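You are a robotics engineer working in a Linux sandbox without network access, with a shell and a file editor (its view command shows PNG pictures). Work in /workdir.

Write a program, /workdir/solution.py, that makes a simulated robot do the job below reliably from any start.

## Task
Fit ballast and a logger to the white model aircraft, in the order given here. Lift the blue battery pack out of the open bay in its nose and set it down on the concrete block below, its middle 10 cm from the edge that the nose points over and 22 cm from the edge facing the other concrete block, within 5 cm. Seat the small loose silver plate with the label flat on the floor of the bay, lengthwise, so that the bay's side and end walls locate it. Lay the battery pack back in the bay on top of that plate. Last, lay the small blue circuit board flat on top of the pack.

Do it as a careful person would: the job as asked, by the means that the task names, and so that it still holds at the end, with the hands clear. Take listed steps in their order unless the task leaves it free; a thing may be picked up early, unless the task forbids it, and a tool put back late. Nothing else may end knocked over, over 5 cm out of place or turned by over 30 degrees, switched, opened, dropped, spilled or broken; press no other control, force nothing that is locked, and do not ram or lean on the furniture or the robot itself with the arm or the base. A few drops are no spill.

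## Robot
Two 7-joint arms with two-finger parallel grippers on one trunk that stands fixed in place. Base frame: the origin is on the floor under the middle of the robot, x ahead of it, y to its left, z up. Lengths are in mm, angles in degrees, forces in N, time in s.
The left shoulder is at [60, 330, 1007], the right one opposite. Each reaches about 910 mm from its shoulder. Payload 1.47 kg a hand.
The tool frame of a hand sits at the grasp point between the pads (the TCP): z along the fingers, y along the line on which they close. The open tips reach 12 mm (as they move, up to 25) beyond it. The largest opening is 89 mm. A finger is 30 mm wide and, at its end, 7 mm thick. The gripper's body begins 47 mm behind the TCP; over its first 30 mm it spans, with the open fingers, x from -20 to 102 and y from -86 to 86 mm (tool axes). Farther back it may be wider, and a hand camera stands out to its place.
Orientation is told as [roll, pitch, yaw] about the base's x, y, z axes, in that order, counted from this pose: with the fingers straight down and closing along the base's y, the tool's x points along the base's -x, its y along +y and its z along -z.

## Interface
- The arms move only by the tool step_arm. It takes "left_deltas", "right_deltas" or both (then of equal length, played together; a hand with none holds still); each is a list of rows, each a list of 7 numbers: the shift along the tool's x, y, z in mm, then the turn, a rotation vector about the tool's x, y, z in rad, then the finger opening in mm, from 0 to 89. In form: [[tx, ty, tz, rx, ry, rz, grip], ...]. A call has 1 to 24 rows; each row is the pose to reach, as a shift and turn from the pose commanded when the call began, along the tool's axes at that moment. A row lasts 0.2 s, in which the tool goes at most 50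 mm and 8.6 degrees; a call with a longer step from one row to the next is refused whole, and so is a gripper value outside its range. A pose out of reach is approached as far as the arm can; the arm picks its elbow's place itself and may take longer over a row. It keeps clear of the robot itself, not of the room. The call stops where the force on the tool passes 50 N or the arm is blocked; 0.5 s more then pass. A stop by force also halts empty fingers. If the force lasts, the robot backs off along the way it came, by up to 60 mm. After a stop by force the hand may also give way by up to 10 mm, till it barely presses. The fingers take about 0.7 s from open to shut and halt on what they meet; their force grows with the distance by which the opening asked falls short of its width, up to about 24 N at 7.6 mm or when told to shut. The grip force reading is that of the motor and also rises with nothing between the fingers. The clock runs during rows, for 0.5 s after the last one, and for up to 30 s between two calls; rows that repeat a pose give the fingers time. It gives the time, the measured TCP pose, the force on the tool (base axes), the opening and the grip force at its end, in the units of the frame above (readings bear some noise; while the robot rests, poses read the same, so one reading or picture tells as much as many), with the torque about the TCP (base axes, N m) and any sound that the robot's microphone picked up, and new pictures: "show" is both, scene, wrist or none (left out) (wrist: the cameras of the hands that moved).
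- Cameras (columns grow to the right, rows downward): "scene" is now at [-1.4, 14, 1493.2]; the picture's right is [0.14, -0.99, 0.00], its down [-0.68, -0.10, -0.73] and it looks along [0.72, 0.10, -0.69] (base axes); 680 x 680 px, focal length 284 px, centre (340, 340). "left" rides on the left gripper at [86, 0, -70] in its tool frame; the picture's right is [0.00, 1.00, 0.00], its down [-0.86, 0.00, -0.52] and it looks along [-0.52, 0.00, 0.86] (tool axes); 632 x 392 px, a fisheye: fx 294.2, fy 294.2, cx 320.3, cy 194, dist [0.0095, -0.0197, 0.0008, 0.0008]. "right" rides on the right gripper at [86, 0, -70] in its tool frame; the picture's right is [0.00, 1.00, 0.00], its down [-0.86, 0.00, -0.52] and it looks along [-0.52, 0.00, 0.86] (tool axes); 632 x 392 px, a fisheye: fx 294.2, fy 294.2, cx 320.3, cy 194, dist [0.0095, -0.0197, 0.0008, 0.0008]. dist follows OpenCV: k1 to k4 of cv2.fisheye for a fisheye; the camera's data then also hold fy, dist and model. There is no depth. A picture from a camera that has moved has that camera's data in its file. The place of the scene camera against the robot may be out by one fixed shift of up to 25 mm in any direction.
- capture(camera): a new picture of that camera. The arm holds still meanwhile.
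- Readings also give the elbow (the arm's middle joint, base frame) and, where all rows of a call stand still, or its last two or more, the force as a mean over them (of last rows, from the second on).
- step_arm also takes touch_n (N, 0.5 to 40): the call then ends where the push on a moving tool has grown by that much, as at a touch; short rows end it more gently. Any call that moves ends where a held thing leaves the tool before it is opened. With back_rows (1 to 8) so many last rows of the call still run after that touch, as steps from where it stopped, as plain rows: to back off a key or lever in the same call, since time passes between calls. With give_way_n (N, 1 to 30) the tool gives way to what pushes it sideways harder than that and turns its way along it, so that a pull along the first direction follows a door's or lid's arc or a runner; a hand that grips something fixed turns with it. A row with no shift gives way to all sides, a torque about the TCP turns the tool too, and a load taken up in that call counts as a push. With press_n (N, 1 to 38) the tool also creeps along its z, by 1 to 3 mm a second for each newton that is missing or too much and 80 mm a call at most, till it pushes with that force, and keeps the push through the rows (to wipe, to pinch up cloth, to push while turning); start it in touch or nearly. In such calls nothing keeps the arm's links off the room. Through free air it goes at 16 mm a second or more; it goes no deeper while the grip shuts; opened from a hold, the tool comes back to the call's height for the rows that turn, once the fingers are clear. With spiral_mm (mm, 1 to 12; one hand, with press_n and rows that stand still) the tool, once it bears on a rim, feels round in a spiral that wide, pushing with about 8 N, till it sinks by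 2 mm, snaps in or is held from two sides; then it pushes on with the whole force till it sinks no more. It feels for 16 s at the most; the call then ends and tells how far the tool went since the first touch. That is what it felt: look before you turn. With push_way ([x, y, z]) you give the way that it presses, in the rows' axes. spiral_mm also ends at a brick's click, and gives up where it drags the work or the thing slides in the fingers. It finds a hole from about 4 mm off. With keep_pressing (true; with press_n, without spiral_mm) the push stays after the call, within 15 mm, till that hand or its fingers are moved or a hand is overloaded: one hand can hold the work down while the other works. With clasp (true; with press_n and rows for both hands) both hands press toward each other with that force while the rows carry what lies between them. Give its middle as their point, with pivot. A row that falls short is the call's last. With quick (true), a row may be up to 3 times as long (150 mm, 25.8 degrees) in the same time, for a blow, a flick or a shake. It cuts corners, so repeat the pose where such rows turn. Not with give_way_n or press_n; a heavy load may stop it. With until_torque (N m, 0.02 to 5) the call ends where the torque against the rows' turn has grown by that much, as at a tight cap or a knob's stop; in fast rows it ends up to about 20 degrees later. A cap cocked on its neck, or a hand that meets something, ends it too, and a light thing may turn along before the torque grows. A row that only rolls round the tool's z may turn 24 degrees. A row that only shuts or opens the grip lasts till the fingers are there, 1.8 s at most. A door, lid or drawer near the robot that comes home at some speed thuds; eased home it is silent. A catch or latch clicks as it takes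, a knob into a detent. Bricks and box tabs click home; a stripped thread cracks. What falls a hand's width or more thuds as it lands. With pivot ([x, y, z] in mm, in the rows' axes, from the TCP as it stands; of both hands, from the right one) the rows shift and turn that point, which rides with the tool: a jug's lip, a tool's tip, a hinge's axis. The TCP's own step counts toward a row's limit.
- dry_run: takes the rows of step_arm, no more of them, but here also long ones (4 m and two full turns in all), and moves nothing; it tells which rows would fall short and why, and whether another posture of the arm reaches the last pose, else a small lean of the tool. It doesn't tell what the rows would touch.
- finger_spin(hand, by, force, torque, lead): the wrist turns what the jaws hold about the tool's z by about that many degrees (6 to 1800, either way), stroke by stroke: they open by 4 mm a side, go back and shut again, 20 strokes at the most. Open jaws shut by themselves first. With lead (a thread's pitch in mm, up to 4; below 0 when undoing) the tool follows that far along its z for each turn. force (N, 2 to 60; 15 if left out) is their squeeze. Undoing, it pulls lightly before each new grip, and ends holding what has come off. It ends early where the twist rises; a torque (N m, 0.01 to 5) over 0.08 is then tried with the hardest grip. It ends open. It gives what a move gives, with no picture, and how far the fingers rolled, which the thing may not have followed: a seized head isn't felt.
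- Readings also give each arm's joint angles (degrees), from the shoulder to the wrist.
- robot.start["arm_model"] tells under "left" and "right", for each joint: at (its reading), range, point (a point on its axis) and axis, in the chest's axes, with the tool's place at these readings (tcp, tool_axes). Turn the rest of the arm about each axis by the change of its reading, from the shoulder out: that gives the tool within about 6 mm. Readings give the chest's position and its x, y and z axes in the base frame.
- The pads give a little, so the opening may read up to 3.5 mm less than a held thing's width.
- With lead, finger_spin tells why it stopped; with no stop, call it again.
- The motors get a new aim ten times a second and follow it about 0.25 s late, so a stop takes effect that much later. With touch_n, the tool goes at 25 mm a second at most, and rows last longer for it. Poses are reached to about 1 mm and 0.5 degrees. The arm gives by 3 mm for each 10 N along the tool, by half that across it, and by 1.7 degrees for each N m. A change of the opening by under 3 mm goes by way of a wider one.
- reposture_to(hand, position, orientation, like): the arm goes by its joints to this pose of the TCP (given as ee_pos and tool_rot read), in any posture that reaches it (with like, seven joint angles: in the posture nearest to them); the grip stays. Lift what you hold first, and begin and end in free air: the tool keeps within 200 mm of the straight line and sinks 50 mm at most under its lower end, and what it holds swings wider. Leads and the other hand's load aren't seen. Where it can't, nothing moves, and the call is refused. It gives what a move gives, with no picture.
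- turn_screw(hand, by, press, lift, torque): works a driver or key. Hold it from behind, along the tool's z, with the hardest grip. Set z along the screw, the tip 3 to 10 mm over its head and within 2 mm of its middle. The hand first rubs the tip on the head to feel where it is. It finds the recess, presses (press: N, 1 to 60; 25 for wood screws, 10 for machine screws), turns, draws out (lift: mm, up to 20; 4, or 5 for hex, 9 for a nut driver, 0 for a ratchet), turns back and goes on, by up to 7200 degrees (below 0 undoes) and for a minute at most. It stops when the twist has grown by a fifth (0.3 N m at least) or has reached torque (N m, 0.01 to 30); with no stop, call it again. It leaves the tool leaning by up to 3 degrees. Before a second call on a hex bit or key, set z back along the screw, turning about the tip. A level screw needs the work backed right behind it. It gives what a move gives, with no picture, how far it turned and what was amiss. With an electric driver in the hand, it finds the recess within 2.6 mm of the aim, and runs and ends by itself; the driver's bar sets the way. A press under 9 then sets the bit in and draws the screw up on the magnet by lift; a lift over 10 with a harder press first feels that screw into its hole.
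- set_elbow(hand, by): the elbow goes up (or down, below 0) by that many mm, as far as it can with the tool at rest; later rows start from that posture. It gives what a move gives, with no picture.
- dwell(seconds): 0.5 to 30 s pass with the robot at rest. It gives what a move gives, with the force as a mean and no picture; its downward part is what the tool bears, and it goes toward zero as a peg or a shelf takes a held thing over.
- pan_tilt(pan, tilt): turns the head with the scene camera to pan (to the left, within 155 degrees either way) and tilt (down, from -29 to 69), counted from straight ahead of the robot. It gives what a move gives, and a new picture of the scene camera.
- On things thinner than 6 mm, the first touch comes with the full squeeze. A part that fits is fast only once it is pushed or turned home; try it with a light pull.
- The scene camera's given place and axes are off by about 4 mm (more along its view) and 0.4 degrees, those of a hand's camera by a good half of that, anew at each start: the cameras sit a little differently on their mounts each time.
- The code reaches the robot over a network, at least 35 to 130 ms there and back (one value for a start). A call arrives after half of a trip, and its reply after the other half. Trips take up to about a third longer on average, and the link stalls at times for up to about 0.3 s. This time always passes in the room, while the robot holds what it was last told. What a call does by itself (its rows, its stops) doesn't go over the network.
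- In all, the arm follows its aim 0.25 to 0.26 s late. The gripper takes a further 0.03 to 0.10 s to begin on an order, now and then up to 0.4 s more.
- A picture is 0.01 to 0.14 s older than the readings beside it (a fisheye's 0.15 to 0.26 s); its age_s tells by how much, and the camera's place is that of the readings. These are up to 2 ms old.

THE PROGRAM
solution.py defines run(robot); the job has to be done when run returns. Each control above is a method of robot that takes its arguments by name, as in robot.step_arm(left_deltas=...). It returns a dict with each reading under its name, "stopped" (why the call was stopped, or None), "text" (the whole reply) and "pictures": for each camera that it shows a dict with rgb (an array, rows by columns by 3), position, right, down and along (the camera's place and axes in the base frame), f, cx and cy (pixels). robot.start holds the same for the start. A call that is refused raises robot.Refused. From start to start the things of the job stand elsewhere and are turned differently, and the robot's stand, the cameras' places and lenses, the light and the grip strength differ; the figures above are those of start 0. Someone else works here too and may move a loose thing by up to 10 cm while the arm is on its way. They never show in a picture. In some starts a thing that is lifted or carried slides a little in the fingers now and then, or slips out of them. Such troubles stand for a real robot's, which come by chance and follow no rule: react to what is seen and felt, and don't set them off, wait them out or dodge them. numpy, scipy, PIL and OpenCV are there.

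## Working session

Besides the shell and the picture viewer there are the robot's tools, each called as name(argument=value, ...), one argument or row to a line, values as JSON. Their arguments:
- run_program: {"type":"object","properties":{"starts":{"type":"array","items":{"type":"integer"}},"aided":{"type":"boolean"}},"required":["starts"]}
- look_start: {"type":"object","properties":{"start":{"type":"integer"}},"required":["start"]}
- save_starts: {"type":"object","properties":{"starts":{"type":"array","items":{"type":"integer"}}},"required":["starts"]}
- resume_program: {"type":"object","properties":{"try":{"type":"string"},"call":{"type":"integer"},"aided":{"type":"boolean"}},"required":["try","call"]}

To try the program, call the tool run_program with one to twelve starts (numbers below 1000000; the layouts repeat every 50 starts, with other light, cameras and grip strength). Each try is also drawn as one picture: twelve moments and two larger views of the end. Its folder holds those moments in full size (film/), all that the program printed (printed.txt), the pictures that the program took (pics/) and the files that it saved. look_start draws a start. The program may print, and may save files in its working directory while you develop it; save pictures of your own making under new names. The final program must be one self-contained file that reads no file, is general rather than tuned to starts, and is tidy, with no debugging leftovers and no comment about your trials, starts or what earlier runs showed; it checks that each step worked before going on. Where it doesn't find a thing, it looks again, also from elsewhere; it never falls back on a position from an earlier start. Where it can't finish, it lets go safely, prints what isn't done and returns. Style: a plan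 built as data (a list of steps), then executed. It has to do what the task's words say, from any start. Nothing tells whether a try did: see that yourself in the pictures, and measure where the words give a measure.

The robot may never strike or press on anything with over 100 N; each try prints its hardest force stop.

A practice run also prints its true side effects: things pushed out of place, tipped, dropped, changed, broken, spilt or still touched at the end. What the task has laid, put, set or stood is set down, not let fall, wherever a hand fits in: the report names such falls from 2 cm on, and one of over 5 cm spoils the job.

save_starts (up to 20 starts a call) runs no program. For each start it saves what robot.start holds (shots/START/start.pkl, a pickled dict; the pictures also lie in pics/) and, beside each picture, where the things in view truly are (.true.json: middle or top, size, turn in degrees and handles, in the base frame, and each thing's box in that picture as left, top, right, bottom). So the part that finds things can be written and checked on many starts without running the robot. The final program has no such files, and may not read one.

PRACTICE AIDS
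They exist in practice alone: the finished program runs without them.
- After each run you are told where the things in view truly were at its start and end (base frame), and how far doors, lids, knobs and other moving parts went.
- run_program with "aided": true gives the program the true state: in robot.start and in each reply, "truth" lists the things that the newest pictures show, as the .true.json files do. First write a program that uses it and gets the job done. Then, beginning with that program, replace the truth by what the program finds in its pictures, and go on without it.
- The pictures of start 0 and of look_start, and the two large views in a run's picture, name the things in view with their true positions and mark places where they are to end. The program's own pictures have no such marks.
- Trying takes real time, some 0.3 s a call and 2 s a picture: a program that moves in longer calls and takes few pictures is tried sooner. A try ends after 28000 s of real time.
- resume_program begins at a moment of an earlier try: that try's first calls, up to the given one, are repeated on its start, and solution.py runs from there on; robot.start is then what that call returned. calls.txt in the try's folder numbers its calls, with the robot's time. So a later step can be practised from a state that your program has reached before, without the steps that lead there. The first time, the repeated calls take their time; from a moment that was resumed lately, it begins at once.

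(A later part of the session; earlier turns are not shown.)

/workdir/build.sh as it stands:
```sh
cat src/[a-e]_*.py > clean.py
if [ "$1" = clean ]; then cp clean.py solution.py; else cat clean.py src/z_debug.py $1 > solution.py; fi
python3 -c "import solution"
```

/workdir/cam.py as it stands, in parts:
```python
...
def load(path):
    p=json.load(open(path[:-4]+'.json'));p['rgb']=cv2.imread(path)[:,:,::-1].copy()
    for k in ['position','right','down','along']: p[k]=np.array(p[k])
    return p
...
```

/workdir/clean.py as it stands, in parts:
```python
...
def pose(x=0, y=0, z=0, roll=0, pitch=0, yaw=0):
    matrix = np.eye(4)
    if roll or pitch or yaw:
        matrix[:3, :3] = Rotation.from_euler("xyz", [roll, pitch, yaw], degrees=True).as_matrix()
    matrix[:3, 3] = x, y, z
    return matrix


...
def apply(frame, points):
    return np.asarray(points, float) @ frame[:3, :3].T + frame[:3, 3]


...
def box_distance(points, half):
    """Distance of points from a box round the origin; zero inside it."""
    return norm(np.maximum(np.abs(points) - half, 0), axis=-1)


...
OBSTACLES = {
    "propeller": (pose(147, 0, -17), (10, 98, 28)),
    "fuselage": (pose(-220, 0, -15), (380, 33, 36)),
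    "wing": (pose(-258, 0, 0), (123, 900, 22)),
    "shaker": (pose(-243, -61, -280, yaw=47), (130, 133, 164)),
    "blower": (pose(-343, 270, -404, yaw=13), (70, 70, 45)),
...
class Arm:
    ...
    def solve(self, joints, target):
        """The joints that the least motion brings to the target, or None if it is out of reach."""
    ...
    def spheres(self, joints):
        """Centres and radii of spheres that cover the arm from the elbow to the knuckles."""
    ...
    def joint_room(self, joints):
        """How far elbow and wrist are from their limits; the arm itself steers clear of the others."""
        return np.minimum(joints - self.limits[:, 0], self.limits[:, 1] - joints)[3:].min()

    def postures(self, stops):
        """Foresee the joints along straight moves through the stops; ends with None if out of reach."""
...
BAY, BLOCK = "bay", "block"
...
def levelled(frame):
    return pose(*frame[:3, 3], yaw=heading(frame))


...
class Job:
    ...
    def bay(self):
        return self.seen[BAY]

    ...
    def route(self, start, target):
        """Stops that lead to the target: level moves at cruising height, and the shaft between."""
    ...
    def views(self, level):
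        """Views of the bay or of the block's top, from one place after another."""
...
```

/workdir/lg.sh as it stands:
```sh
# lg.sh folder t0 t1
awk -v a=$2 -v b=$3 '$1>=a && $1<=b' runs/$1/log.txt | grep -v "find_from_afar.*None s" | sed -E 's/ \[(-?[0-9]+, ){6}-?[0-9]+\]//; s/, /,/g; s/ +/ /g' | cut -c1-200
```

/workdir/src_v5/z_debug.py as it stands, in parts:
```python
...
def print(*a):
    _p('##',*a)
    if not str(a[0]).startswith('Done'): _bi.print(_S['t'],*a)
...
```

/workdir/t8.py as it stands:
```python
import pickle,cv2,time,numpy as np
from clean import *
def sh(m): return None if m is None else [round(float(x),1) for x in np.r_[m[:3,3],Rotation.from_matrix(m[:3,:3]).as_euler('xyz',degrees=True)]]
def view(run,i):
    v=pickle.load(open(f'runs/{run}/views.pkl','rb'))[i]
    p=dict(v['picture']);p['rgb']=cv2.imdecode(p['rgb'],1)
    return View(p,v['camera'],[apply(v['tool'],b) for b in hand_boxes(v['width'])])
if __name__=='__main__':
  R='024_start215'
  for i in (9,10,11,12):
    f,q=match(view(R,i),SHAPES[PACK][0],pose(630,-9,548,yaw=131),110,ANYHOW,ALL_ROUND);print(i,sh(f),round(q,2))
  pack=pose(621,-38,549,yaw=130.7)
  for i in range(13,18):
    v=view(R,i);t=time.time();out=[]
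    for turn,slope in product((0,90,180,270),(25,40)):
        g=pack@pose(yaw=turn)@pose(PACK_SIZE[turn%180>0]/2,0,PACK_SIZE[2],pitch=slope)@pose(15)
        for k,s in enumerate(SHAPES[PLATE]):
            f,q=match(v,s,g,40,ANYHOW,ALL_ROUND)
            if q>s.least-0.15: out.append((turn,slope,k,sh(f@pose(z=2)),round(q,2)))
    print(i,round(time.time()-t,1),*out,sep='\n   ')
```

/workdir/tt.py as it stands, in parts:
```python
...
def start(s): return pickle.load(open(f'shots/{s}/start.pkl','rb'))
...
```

run_program(
  starts=[312,313,314,315,317,318,320,323,325,328,330,333],
)

```text
start 312: the program ran to its end; ended at 211 s after 108 calls; force stops 0; side effects: none; picture: runs/036_start312/film.png
truly, at the start (base frame, mm): battery pack middle [699.0, 109.0, 1005.0], turned -124.0 degrees; concrete block top top [643.0, 21.0, 550.0], turned -135.0 degrees; shim middle [577.0, -16.0, 552.0], turned -28.0 degrees; aircraft battery bay top [699.0, 109.0, 994.0], turned -124.0 degrees; circuit board middle [653.0, -42.0, 554.0], turned 93.0 degrees; aircraft propeller middle [580.0, 198.0, 976.0], turned to -0.0 degrees (shut 0.0, open 360.0)
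truly, at the end (base frame, mm): battery pack middle [698.0, 110.0, 1009.0], turned -124.0 degrees; concrete block top top [643.0, 21.0, 550.0], turned -135.0 degrees; aircraft battery bay top [699.0, 109.0, 994.0], turned -124.0 degrees; circuit board middle [697.0, 112.0, 1025.0], turned 146.0 degrees; aircraft propeller middle [580.0, 198.0, 976.0], turned to -0.0 degrees (shut 0.0, open 360.0); right wing middle [669.0, -360.0, 979.0], turned to 0.0 degrees (shut -5.0, open 5.0)
truly, parts that move: aircraft propeller turns from 0 (shut) to 360 (open) degrees: -0 at the start, -0 to -0 on the way, -0 at the end; model aircraft slides from -6 (shut) to 6 (open) mm: -0 at the start, -0.2 to -0 on the way, -0.1 at the end; right wing turns from -5 (shut) to 5 (open) degrees: 0 at the start, 0 to 0 on the way, 0 at the end; blue cooling blower speed dial turns from 0 (shut) to 100 (open) degrees: 0 at the start, 0 to 0 on the way, 0 at the end

start 313: the program ran to its end; ended at 210 s after 111 calls; force stops 0; side effects: none; picture: runs/036_start313/film.png
truly, at the start (base frame, mm): battery pack middle [663.0, 145.0, 1005.0], turned -124.0 degrees; concrete block top top [608.0, 57.0, 550.0], turned -135.0 degrees; shim middle [511.0, 57.0, 552.0], turned 96.0 degrees; aircraft battery bay top [663.0, 145.0, 994.0], turned -124.0 degrees; circuit board middle [631.0, 4.0, 554.0], turned 106.0 degrees; aircraft propeller middle [544.0, 234.0, 976.0], turned to -0.0 degrees (shut 0.0, open 360.0)
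truly, at the end (base frame, mm): battery pack middle [664.0, 146.0, 1009.0], turned -124.0 degrees; concrete block top top [608.0, 57.0, 550.0], turned -135.0 degrees; aircraft battery bay top [663.0, 145.0, 994.0], turned -124.0 degrees; circuit board middle [663.0, 146.0, 1025.0], turned 145.0 degrees; aircraft propeller middle [544.0, 234.0, 976.0], turned to -0.0 degrees (shut 0.0, open 360.0); right wing middle [634.0, -325.0, 979.0], turned to 0.0 degrees (shut -5.0, open 5.0); right aileron middle [525.0, -622.0, 966.0], turned to -0.1 degrees (shut -20.0, open 20.0)
truly, parts that move: aircraft propeller turns from 0 (shut) to 360 (open) degrees: -0 at the start, -0 to -0 on the way, -0 at the end; right aileron turns from -20 (shut) to 20 (open) degrees: -0 at the start, -0.1 to -0 on the way, -0.1 at the end; model aircraft slides from -6 (shut) to 6 (open) mm: -0 at the start, -0.2 to -0 on the way, -0.1 at the end; right wing turns from -5 (shut) to 5 (open) degrees: 0 at the start, 0 to 0 on the way, 0 at the end; blue cooling blower speed dial turns from 0 (shut) to 100 (open) degrees: 0 at the start, 0 to 0 on the way, 0 at the end

start 314: the program ran to its end; ended at 236 s after 124 calls; force stops 0; side effects: none; picture: runs/036_start314/film.png
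truly, at the start (base frame, mm): battery pack middle [663.0, 74.0, 1005.0], turned -124.0 degrees; concrete block top top [608.0, -14.0, 550.0], turned -135.0 degrees; shim middle [504.0, -63.0, 552.0], turned -8.0 degrees; aircraft battery bay top [663.0, 74.0, 994.0], turned -124.0 degrees; circuit board middle [576.0, -131.0, 554.0], turned 18.0 degrees; aircraft propeller middle [544.0, 163.0, 976.0], turned to -0.0 degrees (shut 0.0, open 360.0)
truly, at the end (base frame, mm): battery pack middle [661.0, 75.0, 1009.0], turned -124.0 degrees; concrete block top top [608.0, -14.0, 550.0], turned -135.0 degrees; aircraft battery bay top [663.0, 74.0, 994.0], turned -124.0 degrees; circuit board middle [660.0, 74.0, 1025.0], turned 146.0 degrees; aircraft propeller middle [544.0, 163.0, 976.0], turned to -0.0 degrees (shut 0.0, open 360.0); right wing middle [634.0, -395.0, 979.0], turned to 0.0 degrees (shut -5.0, open 5.0)
truly, parts that move: aircraft propeller turns from 0 (shut) to 360 (open) degrees: -0 at the start, -0 to -0 on the way, -0 at the end; model aircraft slides from -6 (shut) to 6 (open) mm: -0 at the start, -0.2 to -0 on the way, -0.1 at the end; right wing turns from -5 (shut) to 5 (open) degrees: 0 at the start, 0 to 0 on the way, 0 at the end; blue cooling blower speed dial turns from 0 (shut) to 100 (open) degrees: 0 at the start, 0 to 0 on the way, 0 at the end
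193.4 Setback: the fingers missed

start 315: the program ran to its end; ended at 210 s after 110 calls; force stops 0; side effects: none; picture: runs/036_start315/film.png
truly, at the start (base frame, mm): battery pack middle [628.0, 39.0, 1005.0], turned -124.0 degrees; concrete block top top [573.0, -49.0, 550.0], turned -135.0 degrees; shim middle [590.0, 63.0, 552.0], turned 51.0 degrees; aircraft battery bay top [628.0, 39.0, 994.0], turned -124.0 degrees; circuit board middle [594.0, -100.0, 554.0], turned -143.0 degrees; aircraft propeller middle [509.0, 127.0, 976.0], turned to -0.0 degrees (shut 0.0, open 360.0)
truly, at the end (base frame, mm): battery pack middle [627.0, 39.0, 1009.0], turned -124.0 degrees; concrete block top top [573.0, -49.0, 550.0], turned -135.0 degrees; aircraft battery bay top [628.0, 39.0, 994.0], turned -124.0 degrees; circuit board middle [627.0, 40.0, 1025.0], turned 145.0 degrees; aircraft propeller middle [509.0, 127.0, 976.0], turned to -0.0 degrees (shut 0.0, open 360.0); right wing middle [599.0, -431.0, 979.0], turned to 0.0 degrees (shut -5.0, open 5.0)
truly, parts that move: aircraft propeller turns from 0 (shut) to 360 (open) degrees: -0 at the start, -0 to -0 on the way, -0 at the end; right wing turns from -5 (shut) to 5 (open) degrees: 0 at the start, 0 to 0 on the way, 0 at the end; model aircraft slides from -6 (shut) to 6 (open) mm: -0 at the start, -0.3 to -0 on the way, -0.1 at the end; blue cooling blower speed dial turns from 0 (shut) to 100 (open) degrees: 0 at the start, 0 to 0 on the way, 0 at the end

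start 317: the program ran to its end; ended at 209 s after 114 calls; force stops 0; side effects: none; picture: runs/036_start317/film.png
truly, at the start (base frame, mm): battery pack middle [628.0, 109.0, 1005.0], turned -124.0 degrees; concrete block top top [573.0, 21.0, 550.0], turned -135.0 degrees; shim middle [457.0, -13.0, 552.0], turned 175.0 degrees; aircraft battery bay top [628.0, 109.0, 994.0], turned -124.0 degrees; circuit board middle [515.0, 55.0, 554.0], turned -43.0 degrees; aircraft propeller middle [509.0, 198.0, 976.0], turned to -0.0 degrees (shut 0.0, open 360.0)
truly, at the end (base frame, mm): battery pack middle [628.0, 110.0, 1009.0], turned -124.0 degrees; concrete block top top [573.0, 21.0, 550.0], turned -135.0 degrees; aircraft battery bay top [628.0, 109.0, 994.0], turned -124.0 degrees; circuit board middle [626.0, 111.0, 1025.0], turned -34.0 degrees; aircraft propeller middle [509.0, 198.0, 976.0], turned to -0.0 degrees (shut 0.0, open 360.0); right wing middle [599.0, -360.0, 979.0], turned to 0.0 degrees (shut -5.0, open 5.0); right aileron middle [490.0, -657.0, 966.0], turned to -0.1 degrees (shut -20.0, open 20.0)
truly, parts that move: aircraft propeller turns from 0 (shut) to 360 (open) degrees: -0 at the start, -0 to -0 on the way, -0 at the end; right wing turns from -5 (shut) to 5 (open) degrees: 0 at the start, 0 to 0 on the way, 0 at the end; right aileron turns from -20 (shut) to 20 (open) degrees: -0 at the start, -0.1 to -0 on the way, -0.1 at the end; model aircraft slides from -6 (shut) to 6 (open) mm: -0 at the start, -0.2 to -0 on the way, -0.1 at the end; blue cooling blower speed dial turns from 0 (shut) to 100 (open) degrees: 0 at the start, 0 to 0 on the way, 0 at the end

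start 318: the program ran to its end; ended at 308 s after 159 calls; force stops 0; side effects: none; picture: runs/036_start318/film.png
truly, at the start (base frame, mm): battery pack middle [663.0, 145.0, 1005.0], turned -124.0 degrees; concrete block top top [608.0, 57.0, 550.0], turned -135.0 degrees; shim middle [503.0, 27.0, 552.0], turned -152.0 degrees; aircraft battery bay top [663.0, 145.0, 994.0], turned -124.0 degrees; circuit board middle [594.0, -17.0, 554.0], turned 55.0 degrees; aircraft propeller middle [544.0, 234.0, 976.0], turned to -0.0 degrees (shut 0.0, open 360.0)
truly, at the end (base frame, mm): battery pack middle [662.0, 145.0, 1009.0], turned -124.0 degrees; concrete block top top [608.0, 57.0, 550.0], turned -135.0 degrees; aircraft battery bay top [663.0, 145.0, 994.0], turned -124.0 degrees; circuit board middle [661.0, 145.0, 1025.0], turned -34.0 degrees; aircraft propeller middle [544.0, 234.0, 976.0], turned to -0.0 degrees (shut 0.0, open 360.0); right wing middle [634.0, -325.0, 979.0], turned to 0.0 degrees (shut -5.0, open 5.0); right aileron middle [525.0, -622.0, 966.0], turned to -0.1 degrees (shut -20.0, open 20.0)
truly, parts that move: aircraft propeller turns from 0 (shut) to 360 (open) degrees: -0 at the start, -0 to -0 on the way, -0 at the end; right aileron turns from -20 (shut) to 20 (open) degrees: -0 at the start, -0.1 to -0 on the way, -0.1 at the end; model aircraft slides from -6 (shut) to 6 (open) mm: -0 at the start, -0.2 to -0 on the way, -0.1 at the end; right wing turns from -5 (shut) to 5 (open) degrees: 0 at the start, 0 to 0 on the way, 0 at the end; blue cooling blower speed dial turns from 0 (shut) to 100 (open) degrees: 0 at the start, 0 to 0 on the way, 0 at the end
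117.7 Setback: the load slipped out of the fingers
227.7 Setback: there is no way to set the battery pack down

start 320: the program ran to its end; ended at 254 s after 133 calls; force stops 0; side effects: none; picture: runs/036_start320/film.png
truly, at the start (base frame, mm): battery pack middle [663.0, 74.0, 1005.0], turned -124.0 degrees; concrete block top top [608.0, -14.0, 550.0], turned -135.0 degrees; shim middle [520.0, -8.0, 552.0], turned 25.0 degrees; aircraft battery bay top [663.0, 74.0, 994.0], turned -124.0 degrees; circuit board middle [568.0, -46.0, 554.0], turned 100.0 degrees; aircraft propeller middle [544.0, 163.0, 976.0], turned to -0.0 degrees (shut 0.0, open 360.0)
truly, at the end (base frame, mm): battery pack middle [663.0, 76.0, 1009.0], turned -124.0 degrees; concrete block top top [608.0, -14.0, 550.0], turned -135.0 degrees; aircraft battery bay top [663.0, 74.0, 994.0], turned -124.0 degrees; circuit board middle [661.0, 77.0, 1025.0], turned 146.0 degrees; aircraft propeller middle [544.0, 163.0, 976.0], turned to -0.0 degrees (shut 0.0, open 360.0); right wing middle [634.0, -396.0, 979.0], turned to 0.0 degrees (shut -5.0, open 5.0)
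truly, parts that move: aircraft propeller turns from 0 (shut) to 360 (open) degrees: -0 at the start, -0 to -0 on the way, -0 at the end; model aircraft slides from -6 (shut) to 6 (open) mm: -0 at the start, -0.2 to -0 on the way, -0.1 at the end; right wing turns from -5 (shut) to 5 (open) degrees: 0 at the start, 0 to 0 on the way, 0 at the end; blue cooling blower speed dial turns from 0 (shut) to 100 (open) degrees: 0 at the start, 0 to 0 on the way, 0 at the end
80.5 Setback: the load slipped out of the fingers
107.0 Setback: the load slipped out of the fingers

start 323: the program ran to its end; ended at 288 s after 153 calls; force stops 0; side effects: none; picture: runs/036_start323/film.png
truly, at the start (base frame, mm): battery pack middle [593.0, 74.0, 1005.0], turned -124.0 degrees; concrete block top top [537.0, -14.0, 550.0], turned -135.0 degrees; shim middle [445.0, -71.0, 552.0], turned -124.0 degrees; aircraft battery bay top [593.0, 74.0, 994.0], turned -124.0 degrees; circuit board middle [514.0, -103.0, 554.0], turned -155.0 degrees; aircraft propeller middle [474.0, 163.0, 976.0], turned to -0.0 degrees (shut 0.0, open 360.0)
truly, at the end (base frame, mm): battery pack middle [593.0, 74.0, 1009.0], turned -124.0 degrees; concrete block top top [537.0, -14.0, 550.0], turned -135.0 degrees; aircraft battery bay top [593.0, 74.0, 994.0], turned -124.0 degrees; circuit board middle [591.0, 75.0, 1025.0], turned 145.0 degrees; aircraft propeller middle [474.0, 163.0, 976.0], turned to -0.0 degrees (shut 0.0, open 360.0); right wing middle [563.0, -396.0, 979.0], turned to 0.0 degrees (shut -5.0, open 5.0)
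truly, parts that move: aircraft propeller turns from 0 (shut) to 360 (open) degrees: -0 at the start, -0 to -0 on the way, -0 at the end; right wing turns from -5 (shut) to 5 (open) degrees: 0 at the start, 0 to 0 on the way, 0 at the end; model aircraft slides from -6 (shut) to 6 (open) mm: -0 at the start, -0.2 to -0 on the way, -0.1 at the end; blue cooling blower speed dial turns from 0 (shut) to 100 (open) degrees: 0 at the start, 0 to 0 on the way, 0 at the end
77.0 Setback: the load slipped out of the fingers
102.3 Setback: the load slipped out of the fingers
202.2 Setback: the load slipped out of the fingers
222.3 Setback: the load slipped out of the fingers

start 325: the program ran to its end; ended at 257 s after 132 calls; force stops 0; side effects: none; picture: runs/036_start325/film.png
truly, at the start (base frame, mm): battery pack middle [663.0, 74.0, 1005.0], turned -124.0 degrees; concrete block top top [608.0, -14.0, 550.0], turned -135.0 degrees; shim middle [561.0, -114.0, 552.0], turned -64.0 degrees; aircraft battery bay top [663.0, 74.0, 994.0], turned -124.0 degrees; circuit board middle [588.0, -51.0, 554.0], turned -28.0 degrees; aircraft propeller middle [544.0, 163.0, 976.0], turned to -0.0 degrees (shut 0.0, open 360.0)
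truly, at the end (base frame, mm): battery pack middle [663.0, 75.0, 1009.0], turned -124.0 degrees; concrete block top top [608.0, -14.0, 550.0], turned -135.0 degrees; aircraft battery bay top [663.0, 74.0, 994.0], turned -124.0 degrees; circuit board middle [660.0, 74.0, 1025.0], turned -34.0 degrees; aircraft propeller middle [544.0, 163.0, 976.0], turned to -0.0 degrees (shut 0.0, open 360.0); right wing middle [634.0, -395.0, 979.0], turned to 0.0 degrees (shut -5.0, open 5.0)
truly, parts that move: aircraft propeller turns from 0 (shut) to 360 (open) degrees: -0 at the start, -0 to -0 on the way, -0 at the end; model aircraft slides from -6 (shut) to 6 (open) mm: -0 at the start, -0.2 to -0 on the way, -0.1 at the end; right wing turns from -5 (shut) to 5 (open) degrees: 0 at the start, 0 to 0 on the way, 0 at the end; blue cooling blower speed dial turns from 0 (shut) to 100 (open) degrees: 0 at the start, 0 to 0 on the way, 0 at the end
75.5 Setback: the fingers missed
99.0 Setback: the load slipped out of the fingers

start 328: the program ran to its end; ended at 277 s after 142 calls; force stops 0; side effects: none; picture: runs/036_start328/film.png
truly, at the start (base frame, mm): battery pack middle [628.0, 109.0, 1005.0], turned -124.0 degrees; concrete block top top [573.0, 21.0, 550.0], turned -135.0 degrees; shim middle [501.0, 46.0, 552.0], turned 91.0 degrees; aircraft battery bay top [628.0, 109.0, 994.0], turned -124.0 degrees; circuit board middle [467.0, -14.0, 554.0], turned 35.0 degrees; aircraft propeller middle [509.0, 198.0, 976.0], turned to -0.0 degrees (shut 0.0, open 360.0); right wing middle [599.0, -360.0, 979.0], turned to 0.0 degrees (shut -5.0, open 5.0)
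truly, at the end (base frame, mm): battery pack middle [627.0, 108.0, 1009.0], turned -124.0 degrees; concrete block top top [573.0, 21.0, 550.0], turned -135.0 degrees; aircraft battery bay top [628.0, 109.0, 994.0], turned -124.0 degrees; circuit board middle [627.0, 110.0, 1025.0], turned -34.0 degrees; aircraft propeller middle [509.0, 198.0, 976.0], turned to -0.0 degrees (shut 0.0, open 360.0); right wing middle [599.0, -360.0, 979.0], turned to 0.0 degrees (shut -5.0, open 5.0); right aileron middle [490.0, -657.0, 966.0], turned to -0.1 degrees (shut -20.0, open 20.0)
truly, parts that move: aircraft propeller turns from 0 (shut) to 360 (open) degrees: -0 at the start, -0 to -0 on the way, -0 at the end; right wing turns from -5 (shut) to 5 (open) degrees: 0 at the start, 0 to 0 on the way, 0 at the end; right aileron turns from -20 (shut) to 20 (open) degrees: -0 at the start, -0.1 to -0 on the way, -0.1 at the end; model aircraft slides from -6 (shut) to 6 (open) mm: -0 at the start, -0.2 to -0 on the way, -0.1 at the end; blue cooling blower speed dial turns from 0 (shut) to 100 (open) degrees: 0 at the start, 0 to 0 on the way, 0 at the end
77.0 Setback: the load slipped out of the fingers
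97.9 Setback: the load slipped out of the fingers
125.1 Setback: the load slipped out of the fingers

start 330: the program ran to its end; ended at 274 s after 149 calls; force stops 0; side effects: none; picture: runs/036_start330/film.png
truly, at the start (base frame, mm): battery pack middle [593.0, 74.0, 1005.0], turned -124.0 degrees; concrete block top top [537.0, -14.0, 550.0], turned -135.0 degrees; shim middle [465.0, -45.0, 552.0], turned 142.0 degrees; aircraft battery bay top [593.0, 74.0, 994.0], turned -124.0 degrees; circuit board middle [539.0, -97.0, 554.0], turned -55.0 degrees; aircraft propeller middle [474.0, 163.0, 976.0], turned to -0.0 degrees (shut 0.0, open 360.0)
truly, at the end (base frame, mm): battery pack middle [592.0, 74.0, 1009.0], turned -125.0 degrees; concrete block top top [537.0, -14.0, 550.0], turned -135.0 degrees; aircraft battery bay top [593.0, 74.0, 994.0], turned -124.0 degrees; circuit board middle [591.0, 74.0, 1025.0], turned -35.0 degrees; aircraft propeller middle [474.0, 163.0, 976.0], turned to -0.0 degrees (shut 0.0, open 360.0); right wing middle [563.0, -395.0, 979.0], turned to 0.0 degrees (shut -5.0, open 5.0)
truly, parts that move: aircraft propeller turns from 0 (shut) to 360 (open) degrees: -0 at the start, -0 to -0 on the way, -0 at the end; right wing turns from -5 (shut) to 5 (open) degrees: 0 at the start, 0 to 0 on the way, 0 at the end; model aircraft slides from -6 (shut) to 6 (open) mm: -0 at the start, -0.2 to -0 on the way, -0.1 at the end; blue cooling blower speed dial turns from 0 (shut) to 100 (open) degrees: 0 at the start, 0 to 0 on the way, 0 at the end
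108.0 Setback: the load slipped out of the fingers
205.6 Setback: the load slipped out of the fingers

start 333: the program ran to its end; ended at 219 s after 112 calls; force stops 0; side effects: none; picture: runs/036_start333/film.png
truly, at the start (base frame, mm): battery pack middle [593.0, 145.0, 1005.0], turned -124.0 degrees; concrete block top top [537.0, 57.0, 550.0], turned -135.0 degrees; shim middle [492.0, -40.0, 552.0], turned -130.0 degrees; aircraft battery bay top [593.0, 145.0, 994.0], turned -124.0 degrees; circuit board middle [450.0, 47.0, 554.0], turned 167.0 degrees; aircraft propeller middle [474.0, 233.0, 976.0], turned to -0.0 degrees (shut 0.0, open 360.0)
truly, at the end (base frame, mm): battery pack middle [592.0, 145.0, 1009.0], turned -125.0 degrees; concrete block top top [537.0, 57.0, 550.0], turned -135.0 degrees; aircraft battery bay top [593.0, 145.0, 994.0], turned -124.0 degrees; circuit board middle [591.0, 144.0, 1025.0], turned 145.0 degrees; aircraft propeller middle [474.0, 233.0, 976.0], turned to -0.0 degrees (shut 0.0, open 360.0); right aileron middle [454.0, -622.0, 966.0], turned to -0.1 degrees (shut -20.0, open 20.0); right wing middle [563.0, -325.0, 979.0], turned to 0.0 degrees (shut -5.0, open 5.0)
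truly, parts that move: aircraft propeller turns from 0 (shut) to 360 (open) degrees: -0 at the start, -0 to -0 on the way, -0 at the end; right aileron turns from -20 (shut) to 20 (open) degrees: -0 at the start, -0.1 to -0 on the way, -0.1 at the end; right wing turns from -5 (shut) to 5 (open) degrees: 0 at the start, 0 to 0 on the way, 0 at the end; model aircraft slides from -6 (shut) to 6 (open) mm: -0 at the start, -0.2 to -0 on the way, -0.1 at the end; blue cooling blower speed dial turns from 0 (shut) to 100 (open) degrees: 0 at the start, 0 to 0 on the way, 0 at the end
```

```bash
cd /workdir && sh lg.sh 036_start318 100 262 | grep -v " \. " | grep -v "locate15" | cut -c1-150; echo; sh lg.sh 036_start314 178 200 | grep -v "locate15"| cut -c1-150; echo; sh lg.sh 036_start325 62 77 | grep -v "locate15"| cut -c1-150
```

```text
 102.3 Grip(turn=90,lean=0,shift=0,width=60,gap=7,tips=-8.0,over=2) ['BAY_FLOOR']
 106.7 find hover15 v 14 plate [656.0,102.8,572.4,-0.3,-0.1,40.5] s 0.92 m 1.0
 111.5 feel pick_up [656.0,102.8,581.7,180.0,0.0,-49.5] err None xy [0.2,-0.4]
 117.7 ## Setback: the load slipped out of the fingers
 121.0 find locate230 v 15 plate [685.1,-23.5,548.4,-3.3,0.3,-153.4] s 0.86 m 0.89
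 121.0 Grip(turn=0,lean=30,shift=-14,width=30,gap=7,tips=0.0,over=2) ['ACROSS_PACK']
 129.9 find hover15 v 16 plate [683.7,-23.1,551.2,-7.3,2.4,-153.6] s 0.92 m 0.68
 134.5 feel pick_up [685.2,-22.1,581.3,180.0,-30.0,26.4] err -3.3 xy [0.5,-0.3]
 141.5 find check_support15 v 17 battery pack [657.6,102.8,561.1,0.2,0.5,130.7] s 0.86 m 1.0
 145.7 find check_hold v 18 plate [657.9,102.7,586.9,-0.0,-0.7,-139.7] s 0.86 m 0.83
 149.2 feel set_down [659.1,103.9,602.9,180.0,-30.6,40.6] err -1.6 xy [-1.0,0.0]
 157.0 Grip(turn=270,lean=0,shift=0,width=60,gap=7,tips=-8.0,over=2) ['BAY_FLOOR']
 161.4 find hover15 v 20 plate [656.4,102.7,572.3,-0.1,0.0,-139.4] s 0.91 m 0.99
 166.1 feel pick_up [656.4,102.7,581.7,180.0,0.0,-49.4] err None xy [-0.6,0.1]
 178.9 find check_hold v 21 plate [666.8,140.3,1045.1,0.6,-10.7,-34.7] s 0.91 m 0.85
 184.3 feel set_down [665.7,146.5,1030.4,170.4,0.8,55.9] err -7.7 xy [-1.7,0.2]
 196.8 feel press_home [661.6,145.6,1025.5,180.0,-12.0,-34.3] err -0.2 xy [0.9,0.7]
 201.0 ## Done: seat the plate on the floor of the bay
 207.2 Grip(turn=0,lean=0,shift=0,width=30,gap=7,tips=6.5,over=2) ['ON_PLATE']
 211.6 find hover15 v 25 battery pack [658.0,101.3,561.6,-0.3,0.8,130.4] s 0.82 m 1.0
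 216.6 feel pick_up [658.1,101.2,580.3,180.0,0.0,-49.6] err None xy [1.6,-2.2]
 227.7 find check_hold v 26 battery pack [659.5,149.3,1029.7,0.2,4.0,145.8] s 0.8 m 1.0
 227.7 ## Setback: there is no way to set the battery pack down
 234.1 find check_hold v 27 battery pack [540.7,38.2,589.7,0.1,-0.2,145.8] s 0.9 m 1.0
 237.8 feel set_down [546.9,34.0,588.2,-179.9,3.8,-34.4] err 0.1 xy [0.4,0.3]
 243.6 Grip(turn=0,lean=0,shift=0,width=30,gap=7,tips=6.5,over=2) ['ON_PLATE']
 247.6 find hover15 v 29 battery pack [541.6,38.3,561.4,0.2,0.5,145.8] s 0.86 m 1.0
 252.8 feel pick_up [541.6,38.2,580.3,180.0,0.0,-34.2] err None xy [0.1,-1.3]

 179.6 . 95 l [523.4,-44.9,741.4] [0.0,25.0,145.9] w 88.7 0.2 F [0.4,-0.3,-0.2] 
 180.6 . 96 l [523.6,-45.3,741.6] [0.0,25.0,145.8] w 88.7 0.0 F [0.9,-0.3,-0.4] PIC 
 180.6 Grip(turn=180,lean=10,shift=-7,width=40,gap=7,tips=0.0,over=2) ['ON_PACK']
 183.9 . 97 l [580.0,-137.7,615.9] [-0.1,10.1,-161.5] w 53.8 0.1 F [-0.7,0.8,0.3] 
 184.9 . 98 l [580.0,-137.8,616.0] [0.0,10.1,-161.6] w 53.8 0.0 F [-0.6,-0.5,-0.2] PIC 
 184.9 find hover15 v 23 circuit board [575.6,-131.3,552.7,-0.3,0.1,18.5] s 0.87 m 1.0
 186.6 . 99 l [577.8,-129.9,589.7] [0.0,10.1,-161.6] w 53.8 0.1 F [-0.1,0.4,-0.8] 
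 189.8 . 100 l [578.8,-130.2,574.3] [0.0,10.1,-161.6] w 53.8 0.0 F [-0.6,-0.3,0.2] T stopped in row 13 (left hand): touch
 189.8 feel pick_up [578.3,-130.4,574.5,180.0,-10.0,18.5] err -0.2 xy [0.5,0.2]
 190.7 . 101 l [577.9,-130.4,575.6] [0.0,9.5,-161.6] w 53.8 0.1 F [-0.5,1.0,0.3] 
 192.1 . 102 l [577.8,-131.4,576.4] [0.1,9.5,-161.6] w 0.2 19.9 F [-0.9,-1.1,3.2] 
 193.4 . 103 l [577.9,-130.1,575.0] [0.2,9.8,-161.6] w 54.0 0.1 F [-0.5,-0.4,0.2] 
 193.4 ## Setback: the fingers missed
 194.8 . 104 l [577.6,-130.2,615.2] [0.3,9.7,-161.6] w 54.0 0.0 F [0.1,-0.3,-0.8] 
 197.7 . 105 l [524.9,-50.8,738.2] [-0.1,24.9,145.7] w 88.8 0.1 F [0.9,-0.4,0.1] 
 198.7 . 106 l [524.9,-50.8,738.4] [-0.2,24.9,145.6] w 88.8 0.1 F [-0.9,-0.1,-0.4] 
 199.7 . 107 l [524.8,-50.7,738.1] [-0.1,24.9,145.7] w 88.8 0.1 F [0.1,-0.3,-0.1] PIC 
 199.7 find locate230 v 24 circuit board [651.9,-173.7,552.2,-0.5,-0.2,-160.8] s 0.77 m 1.0
 199.7 Grip(turn=270,lean=40,shift=-7,width=60,gap=7,tips=0.0,over=2) ['ON_PACK']

 62.3 . 32 l [525.1,-49.6,740.6] [-0.2,25.1,146.0] w 88.8 0.0 F [0.2,-0.1,0.5] 
 63.3 . 33 l [525.1,-49.6,740.6] [-0.2,25.1,146.0] w 88.8 0.0 F [-0.5,-0.4,-0.2] PIC 
 63.3 Grip(turn=0,lean=0,shift=0,width=30,gap=7,tips=0.0,over=2) ['ACROSS_PACK']
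 66.8 . 34 l [561.8,-113.2,615.8] [0.0,-0.1,115.6] w 43.7 0.1 F [0.3,-0.5,-0.1] 
 67.8 . 35 l [561.7,-113.5,616.0] [0.0,0.1,115.7] w 43.7 0.0 F [-0.3,-0.6,0.3] PIC 
 67.8 find hover15 v 10 plate [560.6,-112.7,549.4,-0.5,-1.1,115.8] s 0.96 m 0.99
 69.4 . 36 l [560.3,-111.7,584.6] [0.0,0.0,115.7] w 43.7 0.0 F [-0.2,0.2,-0.9] 
 72.0 . 37 l [559.9,-112.5,573.6] [0.0,0.0,115.7] w 43.7 0.2 F [-0.5,1.2,0.0] T stopped in row 10 (left hand): touch
 72.0 feel pick_up [560.6,-112.6,573.9,180.0,0.0,-64.2] err -0.3 xy [-0.7,0.1]
 72.8 . 38 l [561.1,-112.3,573.7] [0.0,0.0,116.2] w 43.7 0.1 F [-0.1,0.1,-0.1] 
 74.1 . 39 l [560.9,-112.5,574.6] [0.0,0.1,116.2] w 0.2 19.9 F [-0.7,0.7,-0.3] 
 75.5 . 40 l [561.1,-112.6,574.5] [-0.1,0.1,116.2] w 43.4 0.1 F [0.0,-0.5,0.1] 
 75.5 ## Setback: the fingers missed
 76.8 . 41 l [560.5,-112.3,615.0] [-0.1,0.1,116.2] w 43.4 0.1 F [0.1,0.5,-0.1] 
```

```bash
cd /workdir && awk '$1>205 && $1<275' runs/036_start318/log.txt | grep " \. " | sed -E 's/ F \[[^]]*\]//; s/, /,/g' | cut -c1-125 | sed -n '1,12p;24,34p'; cat > t21.py <<'E'
import pickle,tt,re
from t8 import *
R='036_start318'
V=pickle.load(open(f'runs/{R}/views.pkl','rb'))
class Rb: start=tt.start(18)
job=Job(Rb); bay=levelled(V[2]['finds'][0][-1]); bay=bay@pose(yaw=0 if bay[0,0]<0 else 180)
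job.seen={BAY:bay,BLOCK:pose(389.7,-14.2,549,yaw=133.7)}
l=[x for x in open(f'runs/{R}/log.txt') if x.startswith(' 227.7    .')][0]
j=np.array(eval(re.findall(r'\[[^]]*\]',l)[3]),float)
a=job.arm; a.reading=dict(Rb.start); a.aim=V[26]['tool']; a.reading['left_joint angles']=a.solve(j,a.aim)
tool=bay@pose(z=4)@inv(inv(a.aim)@V[26]['finds'][0][-1]); print(sh(a.aim),sh(tool))
for q in [a.joints,*a.postures(job.route(a.aim,tool))]:
    c,r=a.spheres(q); print(np.round(q),round(a.joint_room(q)),{n:(int(d.min()),int(d.argmin())) for n,(f,h) in OBSTACLES.items() for d in [box_distance(apply(inv(bay@f),c),h)-r]})
print(a.limits)
E
python3 t21.py
```

```text
 205.3    . 104 l [524.2,21.7,741.5] [-0.1,24.9,145.8] w 88.9 0.0 [102,71,-71,120,106,50,-60]   
 206.3    . 105 l [524.9,22.0,741.6] [-0.2,24.8,145.8] w 88.9 0.1 [105,84,-78,121,112,62,-57]   
 207.2    . 106 l [524.9,22.0,741.4] [-0.1,24.8,145.8] w 88.9 0.1 [105,84,-78,121,112,62,-57]  PIC 
 210.7    . 107 l [657.4,104.1,615.3] [0.1,0.2,130.6] w 44.1 0.2 [61,100,-80,71,97,77,-60]   
 211.6    . 108 l [657.5,104.4,615.3] [0.1,0.2,130.7] w 44.1 0.0 [61,100,-80,71,97,77,-60]  PIC 
 213.1    . 109 l [658.6,100.6,602.1] [0.1,0.2,130.7] w 44.1 0.0 [60,101,-79,68,97,76,-59]   
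 216.6    . 110 l [659.7,99.0,578.9] [-0.2,-0.2,130.7] w 44.1 0.1 [58,102,-76,64,95,72,-57] T  
 217.4    . 111 l [658.6,99.6,580.9] [-0.2,-0.2,130.2] w 44.1 0.0 [59,101,-76,65,95,73,-58]   
 218.7    . 112 l [658.6,99.6,580.9] [-0.2,-0.1,130.2] w 29.8 23.7 [59,101,-76,65,95,73,-58]   
 220.1    . 113 l [657.3,100.3,615.4] [-0.2,-0.2,130.2] w 29.8 24.3 [61,98,-77,70,93,75,-60]   
 222.0    . 114 l [669.5,-14.2,615.1] [-0.6,12.6,138.0] w 29.8 24.1 [65,99,-76,64,102,64,-45]   
 226.7    . 115 l [663.9,146.5,1057.4] [0.2,0.3,145.7] w 29.8 24.2 [46,59,-89,47,66,110,-39]   
 249.1    . 127 l [542.4,38.6,603.5] [0.3,0.2,145.7] w 44.5 0.0 [83,90,-67,92,92,67,-44]   
 252.8    . 128 l [541.7,36.9,579.4] [0.0,-0.1,145.7] w 44.5 0.1 [81,92,-65,90,93,65,-43] T  
 253.6    . 129 l [541.9,37.8,580.9] [-0.1,-0.1,145.7] w 44.5 0.0 [82,92,-65,90,92,65,-43]   
 254.9    . 130 l [541.9,37.7,581.0] [-0.1,-0.1,145.7] w 29.9 24.2 [82,92,-65,90,92,65,-43]   
 256.2    . 131 l [541.2,38.3,616.5] [-0.1,-0.2,145.7] w 29.9 24.0 [84,89,-68,94,91,68,-44]   
 261.4    . 132 l [663.5,145.8,1058.2] [0.2,0.3,145.7] w 29.9 24.0 [46,58,-87,47,64,109,-38]   
 262.3    . 133 l [663.4,145.6,1058.2] [0.2,0.4,145.7] w 29.9 23.4 [46,58,-87,47,64,109,-38]  PIC 
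 263.6    . 134 l [663.7,145.2,1039.7] [-0.1,-0.5,145.8] w 29.9 23.9 [48,59,-87,50,63,107,-39]   
 266.2    . 135 l [663.9,143.9,1029.8] [-0.1,-0.9,145.7] w 29.9 23.9 [49,59,-87,52,63,106,-40] T  stopped in row 10 (left han
 267.5    . 136 l [663.9,143.9,1029.8] [-0.2,-0.9,145.7] w 34.2 0.0 [49,59,-87,52,63,106,-40]   
 268.7    . 137 l [664.0,143.4,1059.5] [-0.2,-0.9,145.7] w 34.3 0.1 [43,57,-84,42,62,110,-36]   
[663.9, 146.4, 1057.1, 179.8, -0.2, -34.3] [669.3, 140.4, 1036.7, 180.0, 3.8, -34.3]
[ 47.  59. -89.  48.  66. 110. -39.] 21 {'propeller': (151, 29), 'fuselage': (82, 38), 'wing': (106, 30), 'shaker': (226, 39), 'blower': (550, 30)}
[ 46.  59. -89.  47.  66. 110. -39.] 20 {'propeller': (153, 29), 'fuselage': (84, 38), 'wing': (109, 30), 'shaker': (228, 39), 'blower': (552, 30)}Traceback (most recent call last):
  File "/workdir/t21.py", line 13, in <module>
    c,r=a.spheres(q); print(np.round(q),round(a.joint_room(q)),{n:(int(d.min()),int(d.argmin())) for n,(f,h) in OBSTACLES.items() for d in [box_distance(apply(inv(bay@f),c),h)-r]})
        ~~~~~~~~~^^^
  File "/workdir/clean.py", line 479, in spheres
    tool, points, axes = self.chain(joints)
                         ~~~~~~~~~~^^^^^^^^
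  File "/workdir/clean.py", line 454, in chain
    turns = Rotation.from_rotvec(self.model_axes * np.radians(joints - self.model_joints)[:, None])
                                                              ~~~~~~~^~~~~~~~~~~~~~~~~~~
TypeError: unsupported operand type(s) for -: 'NoneType' and 'float'
```

```bash
cd /workdir && sh build.sh clean && wc -l solution.py && awk 'length>115' solution.py; python3 -m pyflakes solution.py 2>&1 | head; python3 - <<'E'
import ast,re,collections
src=open('solution.py').read(); t=ast.parse(src)
names=set()
for n in ast.walk(t):
    if isinstance(n,(ast.FunctionDef,ast.ClassDef)): names.add(n.name)
    if isinstance(n,ast.Name) and isinstance(n.ctx,ast.Store): names.add(n.id)
    if isinstance(n,ast.Attribute) and isinstance(n.ctx,ast.Store): names.add(n.attr)
    if isinstance(n,ast.alias): names.add(n.asname or n.name)
    if isinstance(n,ast.arg): names.add(n.arg)
print('used once:',[n for n in names if len(re.findall(r'\b'+n+r'\b',src))<2])
E
grep -n "open(\|pickle\|truth\|imwrite\|print(\|sleep" solution.py; grep -n -i "trial\|earlier\|debug\|start [0-9]\|tried" solution.py; grep -n "#" solution.py | grep -v "# ----" | cut -c1-140
```

```text
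1271 solution.py
python3.13: No module named pyflakes
used once: []
665:def footprint(shape, height=0):
828:        return apply(self.seen[thing], footprint(shape, shape.size[2]))
843:        lowest = apply(frame, footprint(self.shape[thing]))[:, 2].min()
928:        lowest = np.vstack([apply(in_hand, footprint(self.shape[thing])), finger_tips(grip.width)])
1130:        underside = apply(inv(levelled(ground) @ place.middle) @ tool @ self.in_hand, footprint(self.shape[thing]))
1257:            print("Setback:", setback)
1259:            print("Cannot go on:", reason)
1269:            print("Not done:", "; ".join(step[0] for step in PLAN[index:]))
1271:        print("Done:", title)
24:    """An attempt went wrong; the step may be tried again."""
379:    """A blue thing at an unknown height: each blue blob is tried at the distance its size tells."""
685:FUMBLES = ((0, 0), (0, 1.5), (0, -1.5), (-2.5, 0), (2.5, 0), (-1, 3), (-1, -3))     # offsets tried at a place
132:    size: tuple             # length, width, height
133:    faces: tuple            # heights at which the camera looks for its pattern
134:    channel: str            # the channel in which that pattern shows
137:    tips: float             # how far above its underside the finger tips take it, if they can
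138:    least: float = 1.3      # how well it must suit the picture to be told from other things
139:    rolls: tuple = ()       # one of these turns about its length brings it right side up
154:SHAPES = {                  # right side up, and then as a fall may leave it
179:# What the arm has to keep off: the frame and half size of boxes, in the frame of the bay's floor
180:# (x toward the nose).
188:SHAFT = (-30, 160)          # where the hand passes the fuselage, well in over the block
193:FINGER_THICKNESS = 14.5     # the room that a finger needs from 7 mm behind its tip on
226:CLEAR_EDGE = {"tint": 0.02, "grey": 0.02, "dark": 0.05}     # change per px of a distinct edge
227:CLEAR_MATCH = 1.55                  # how well a shape must suit the picture to be believed in an odd pose
228:LYING = (5, 5, 4, 0.2, 0.2, 8)      # how far a fit may stray in x, y, z, roll, pitch and yaw
230:ALL_ROUND, EITHER_WAY = range(0, 360, 6), (0, 180)          # headings to try
346:    # Bare metal mirrors the room, so only its label, its outline and its lack of colour count.
417:STRAIGHT_ELBOW = 27         # the elbow's angle at full reach
518:            # The next rows count from the commanded pose, which lies between the asked and the measured one.
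598:    ground: object          # what it lies on: the bay, the block or the pack
599:    middle: np.ndarray      # the pose there that a thing should have
600:    play: tuple             # how far off it may end along x, y and z, in tilt and in heading
601:    support: tuple = (np.inf, np.inf)   # length and width of the face that bears it
602:    around: float = 0       # how much higher the surroundings of that face are
603:    dip: float = 0          # how far the thing is tilted to the nose as it is let go
604:    via: object = None      # a place where a thing from the block is first taken in a better grip
609:# On the ground only the very tips get hold of the plate. Across the pack the pads reach round its ends.
611:# The bay has room for the plate and one finger, so that end goes in first.
619:    turn: float             # of the hand against the thing: 0 or 180 across it, 90 or 270 along it
621:    shift: float            # along the pads, off the thing's middle
623:    gap: float              # between each open finger and the thing
624:    tips: float = 0         # height of the tips' lowest corner over the thing's underside
625:    over: float = 2         # how much higher the tips may come down on something else
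677:CRUISE = 65                 # least height of the TCP over block or bay on level moves
678:LEEWAY = 12                 # what a plan keeps from obstacles (mm) and from the joints' limits (degrees)
679:LEAST_LEEWAY = 4            # what must be left of that when the move is made
680:GRID = (250, 2)             # half size in cells and cell size of the map of the block's top
681:WORK_AREA = ((-130, -160, 0), 230)      # middle and radius of the part of it where things are looked for
682:UPRIGHT_HEIGHT = 30         # what a thing there reaches only if it stands on its edge
683:CLUTTER_HEIGHT = 12         # taken for whatever else lies there
684:BERTH = 50                  # what the middle of a load should keep from that, and from the block's edges
685:FUMBLES = ((0, 0), (0, 1.5), (0, -1.5), (-2.5, 0), (2.5, 0), (-1, 3), (-1, -3))     # offsets tried at a place
690:VIEWPOINTS = {              # x, y, height and lean
707:        self.seen = {}          # bay, block or thing: where it was last seen or put
779:        # Each stop is given twice, so that the arm cuts no corner.
864:        # The empty bay looks much like the plate's blank side.
951:            # Leaning fingers reach a thin thing on the ground with their low corner only.
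1005:        # The tips come out further as the fingers close.
1056:            # A finger may hide half of the top.
1129:        # A finger that is expected to rest on a wall may slide past it, until the thing itself rests.
```

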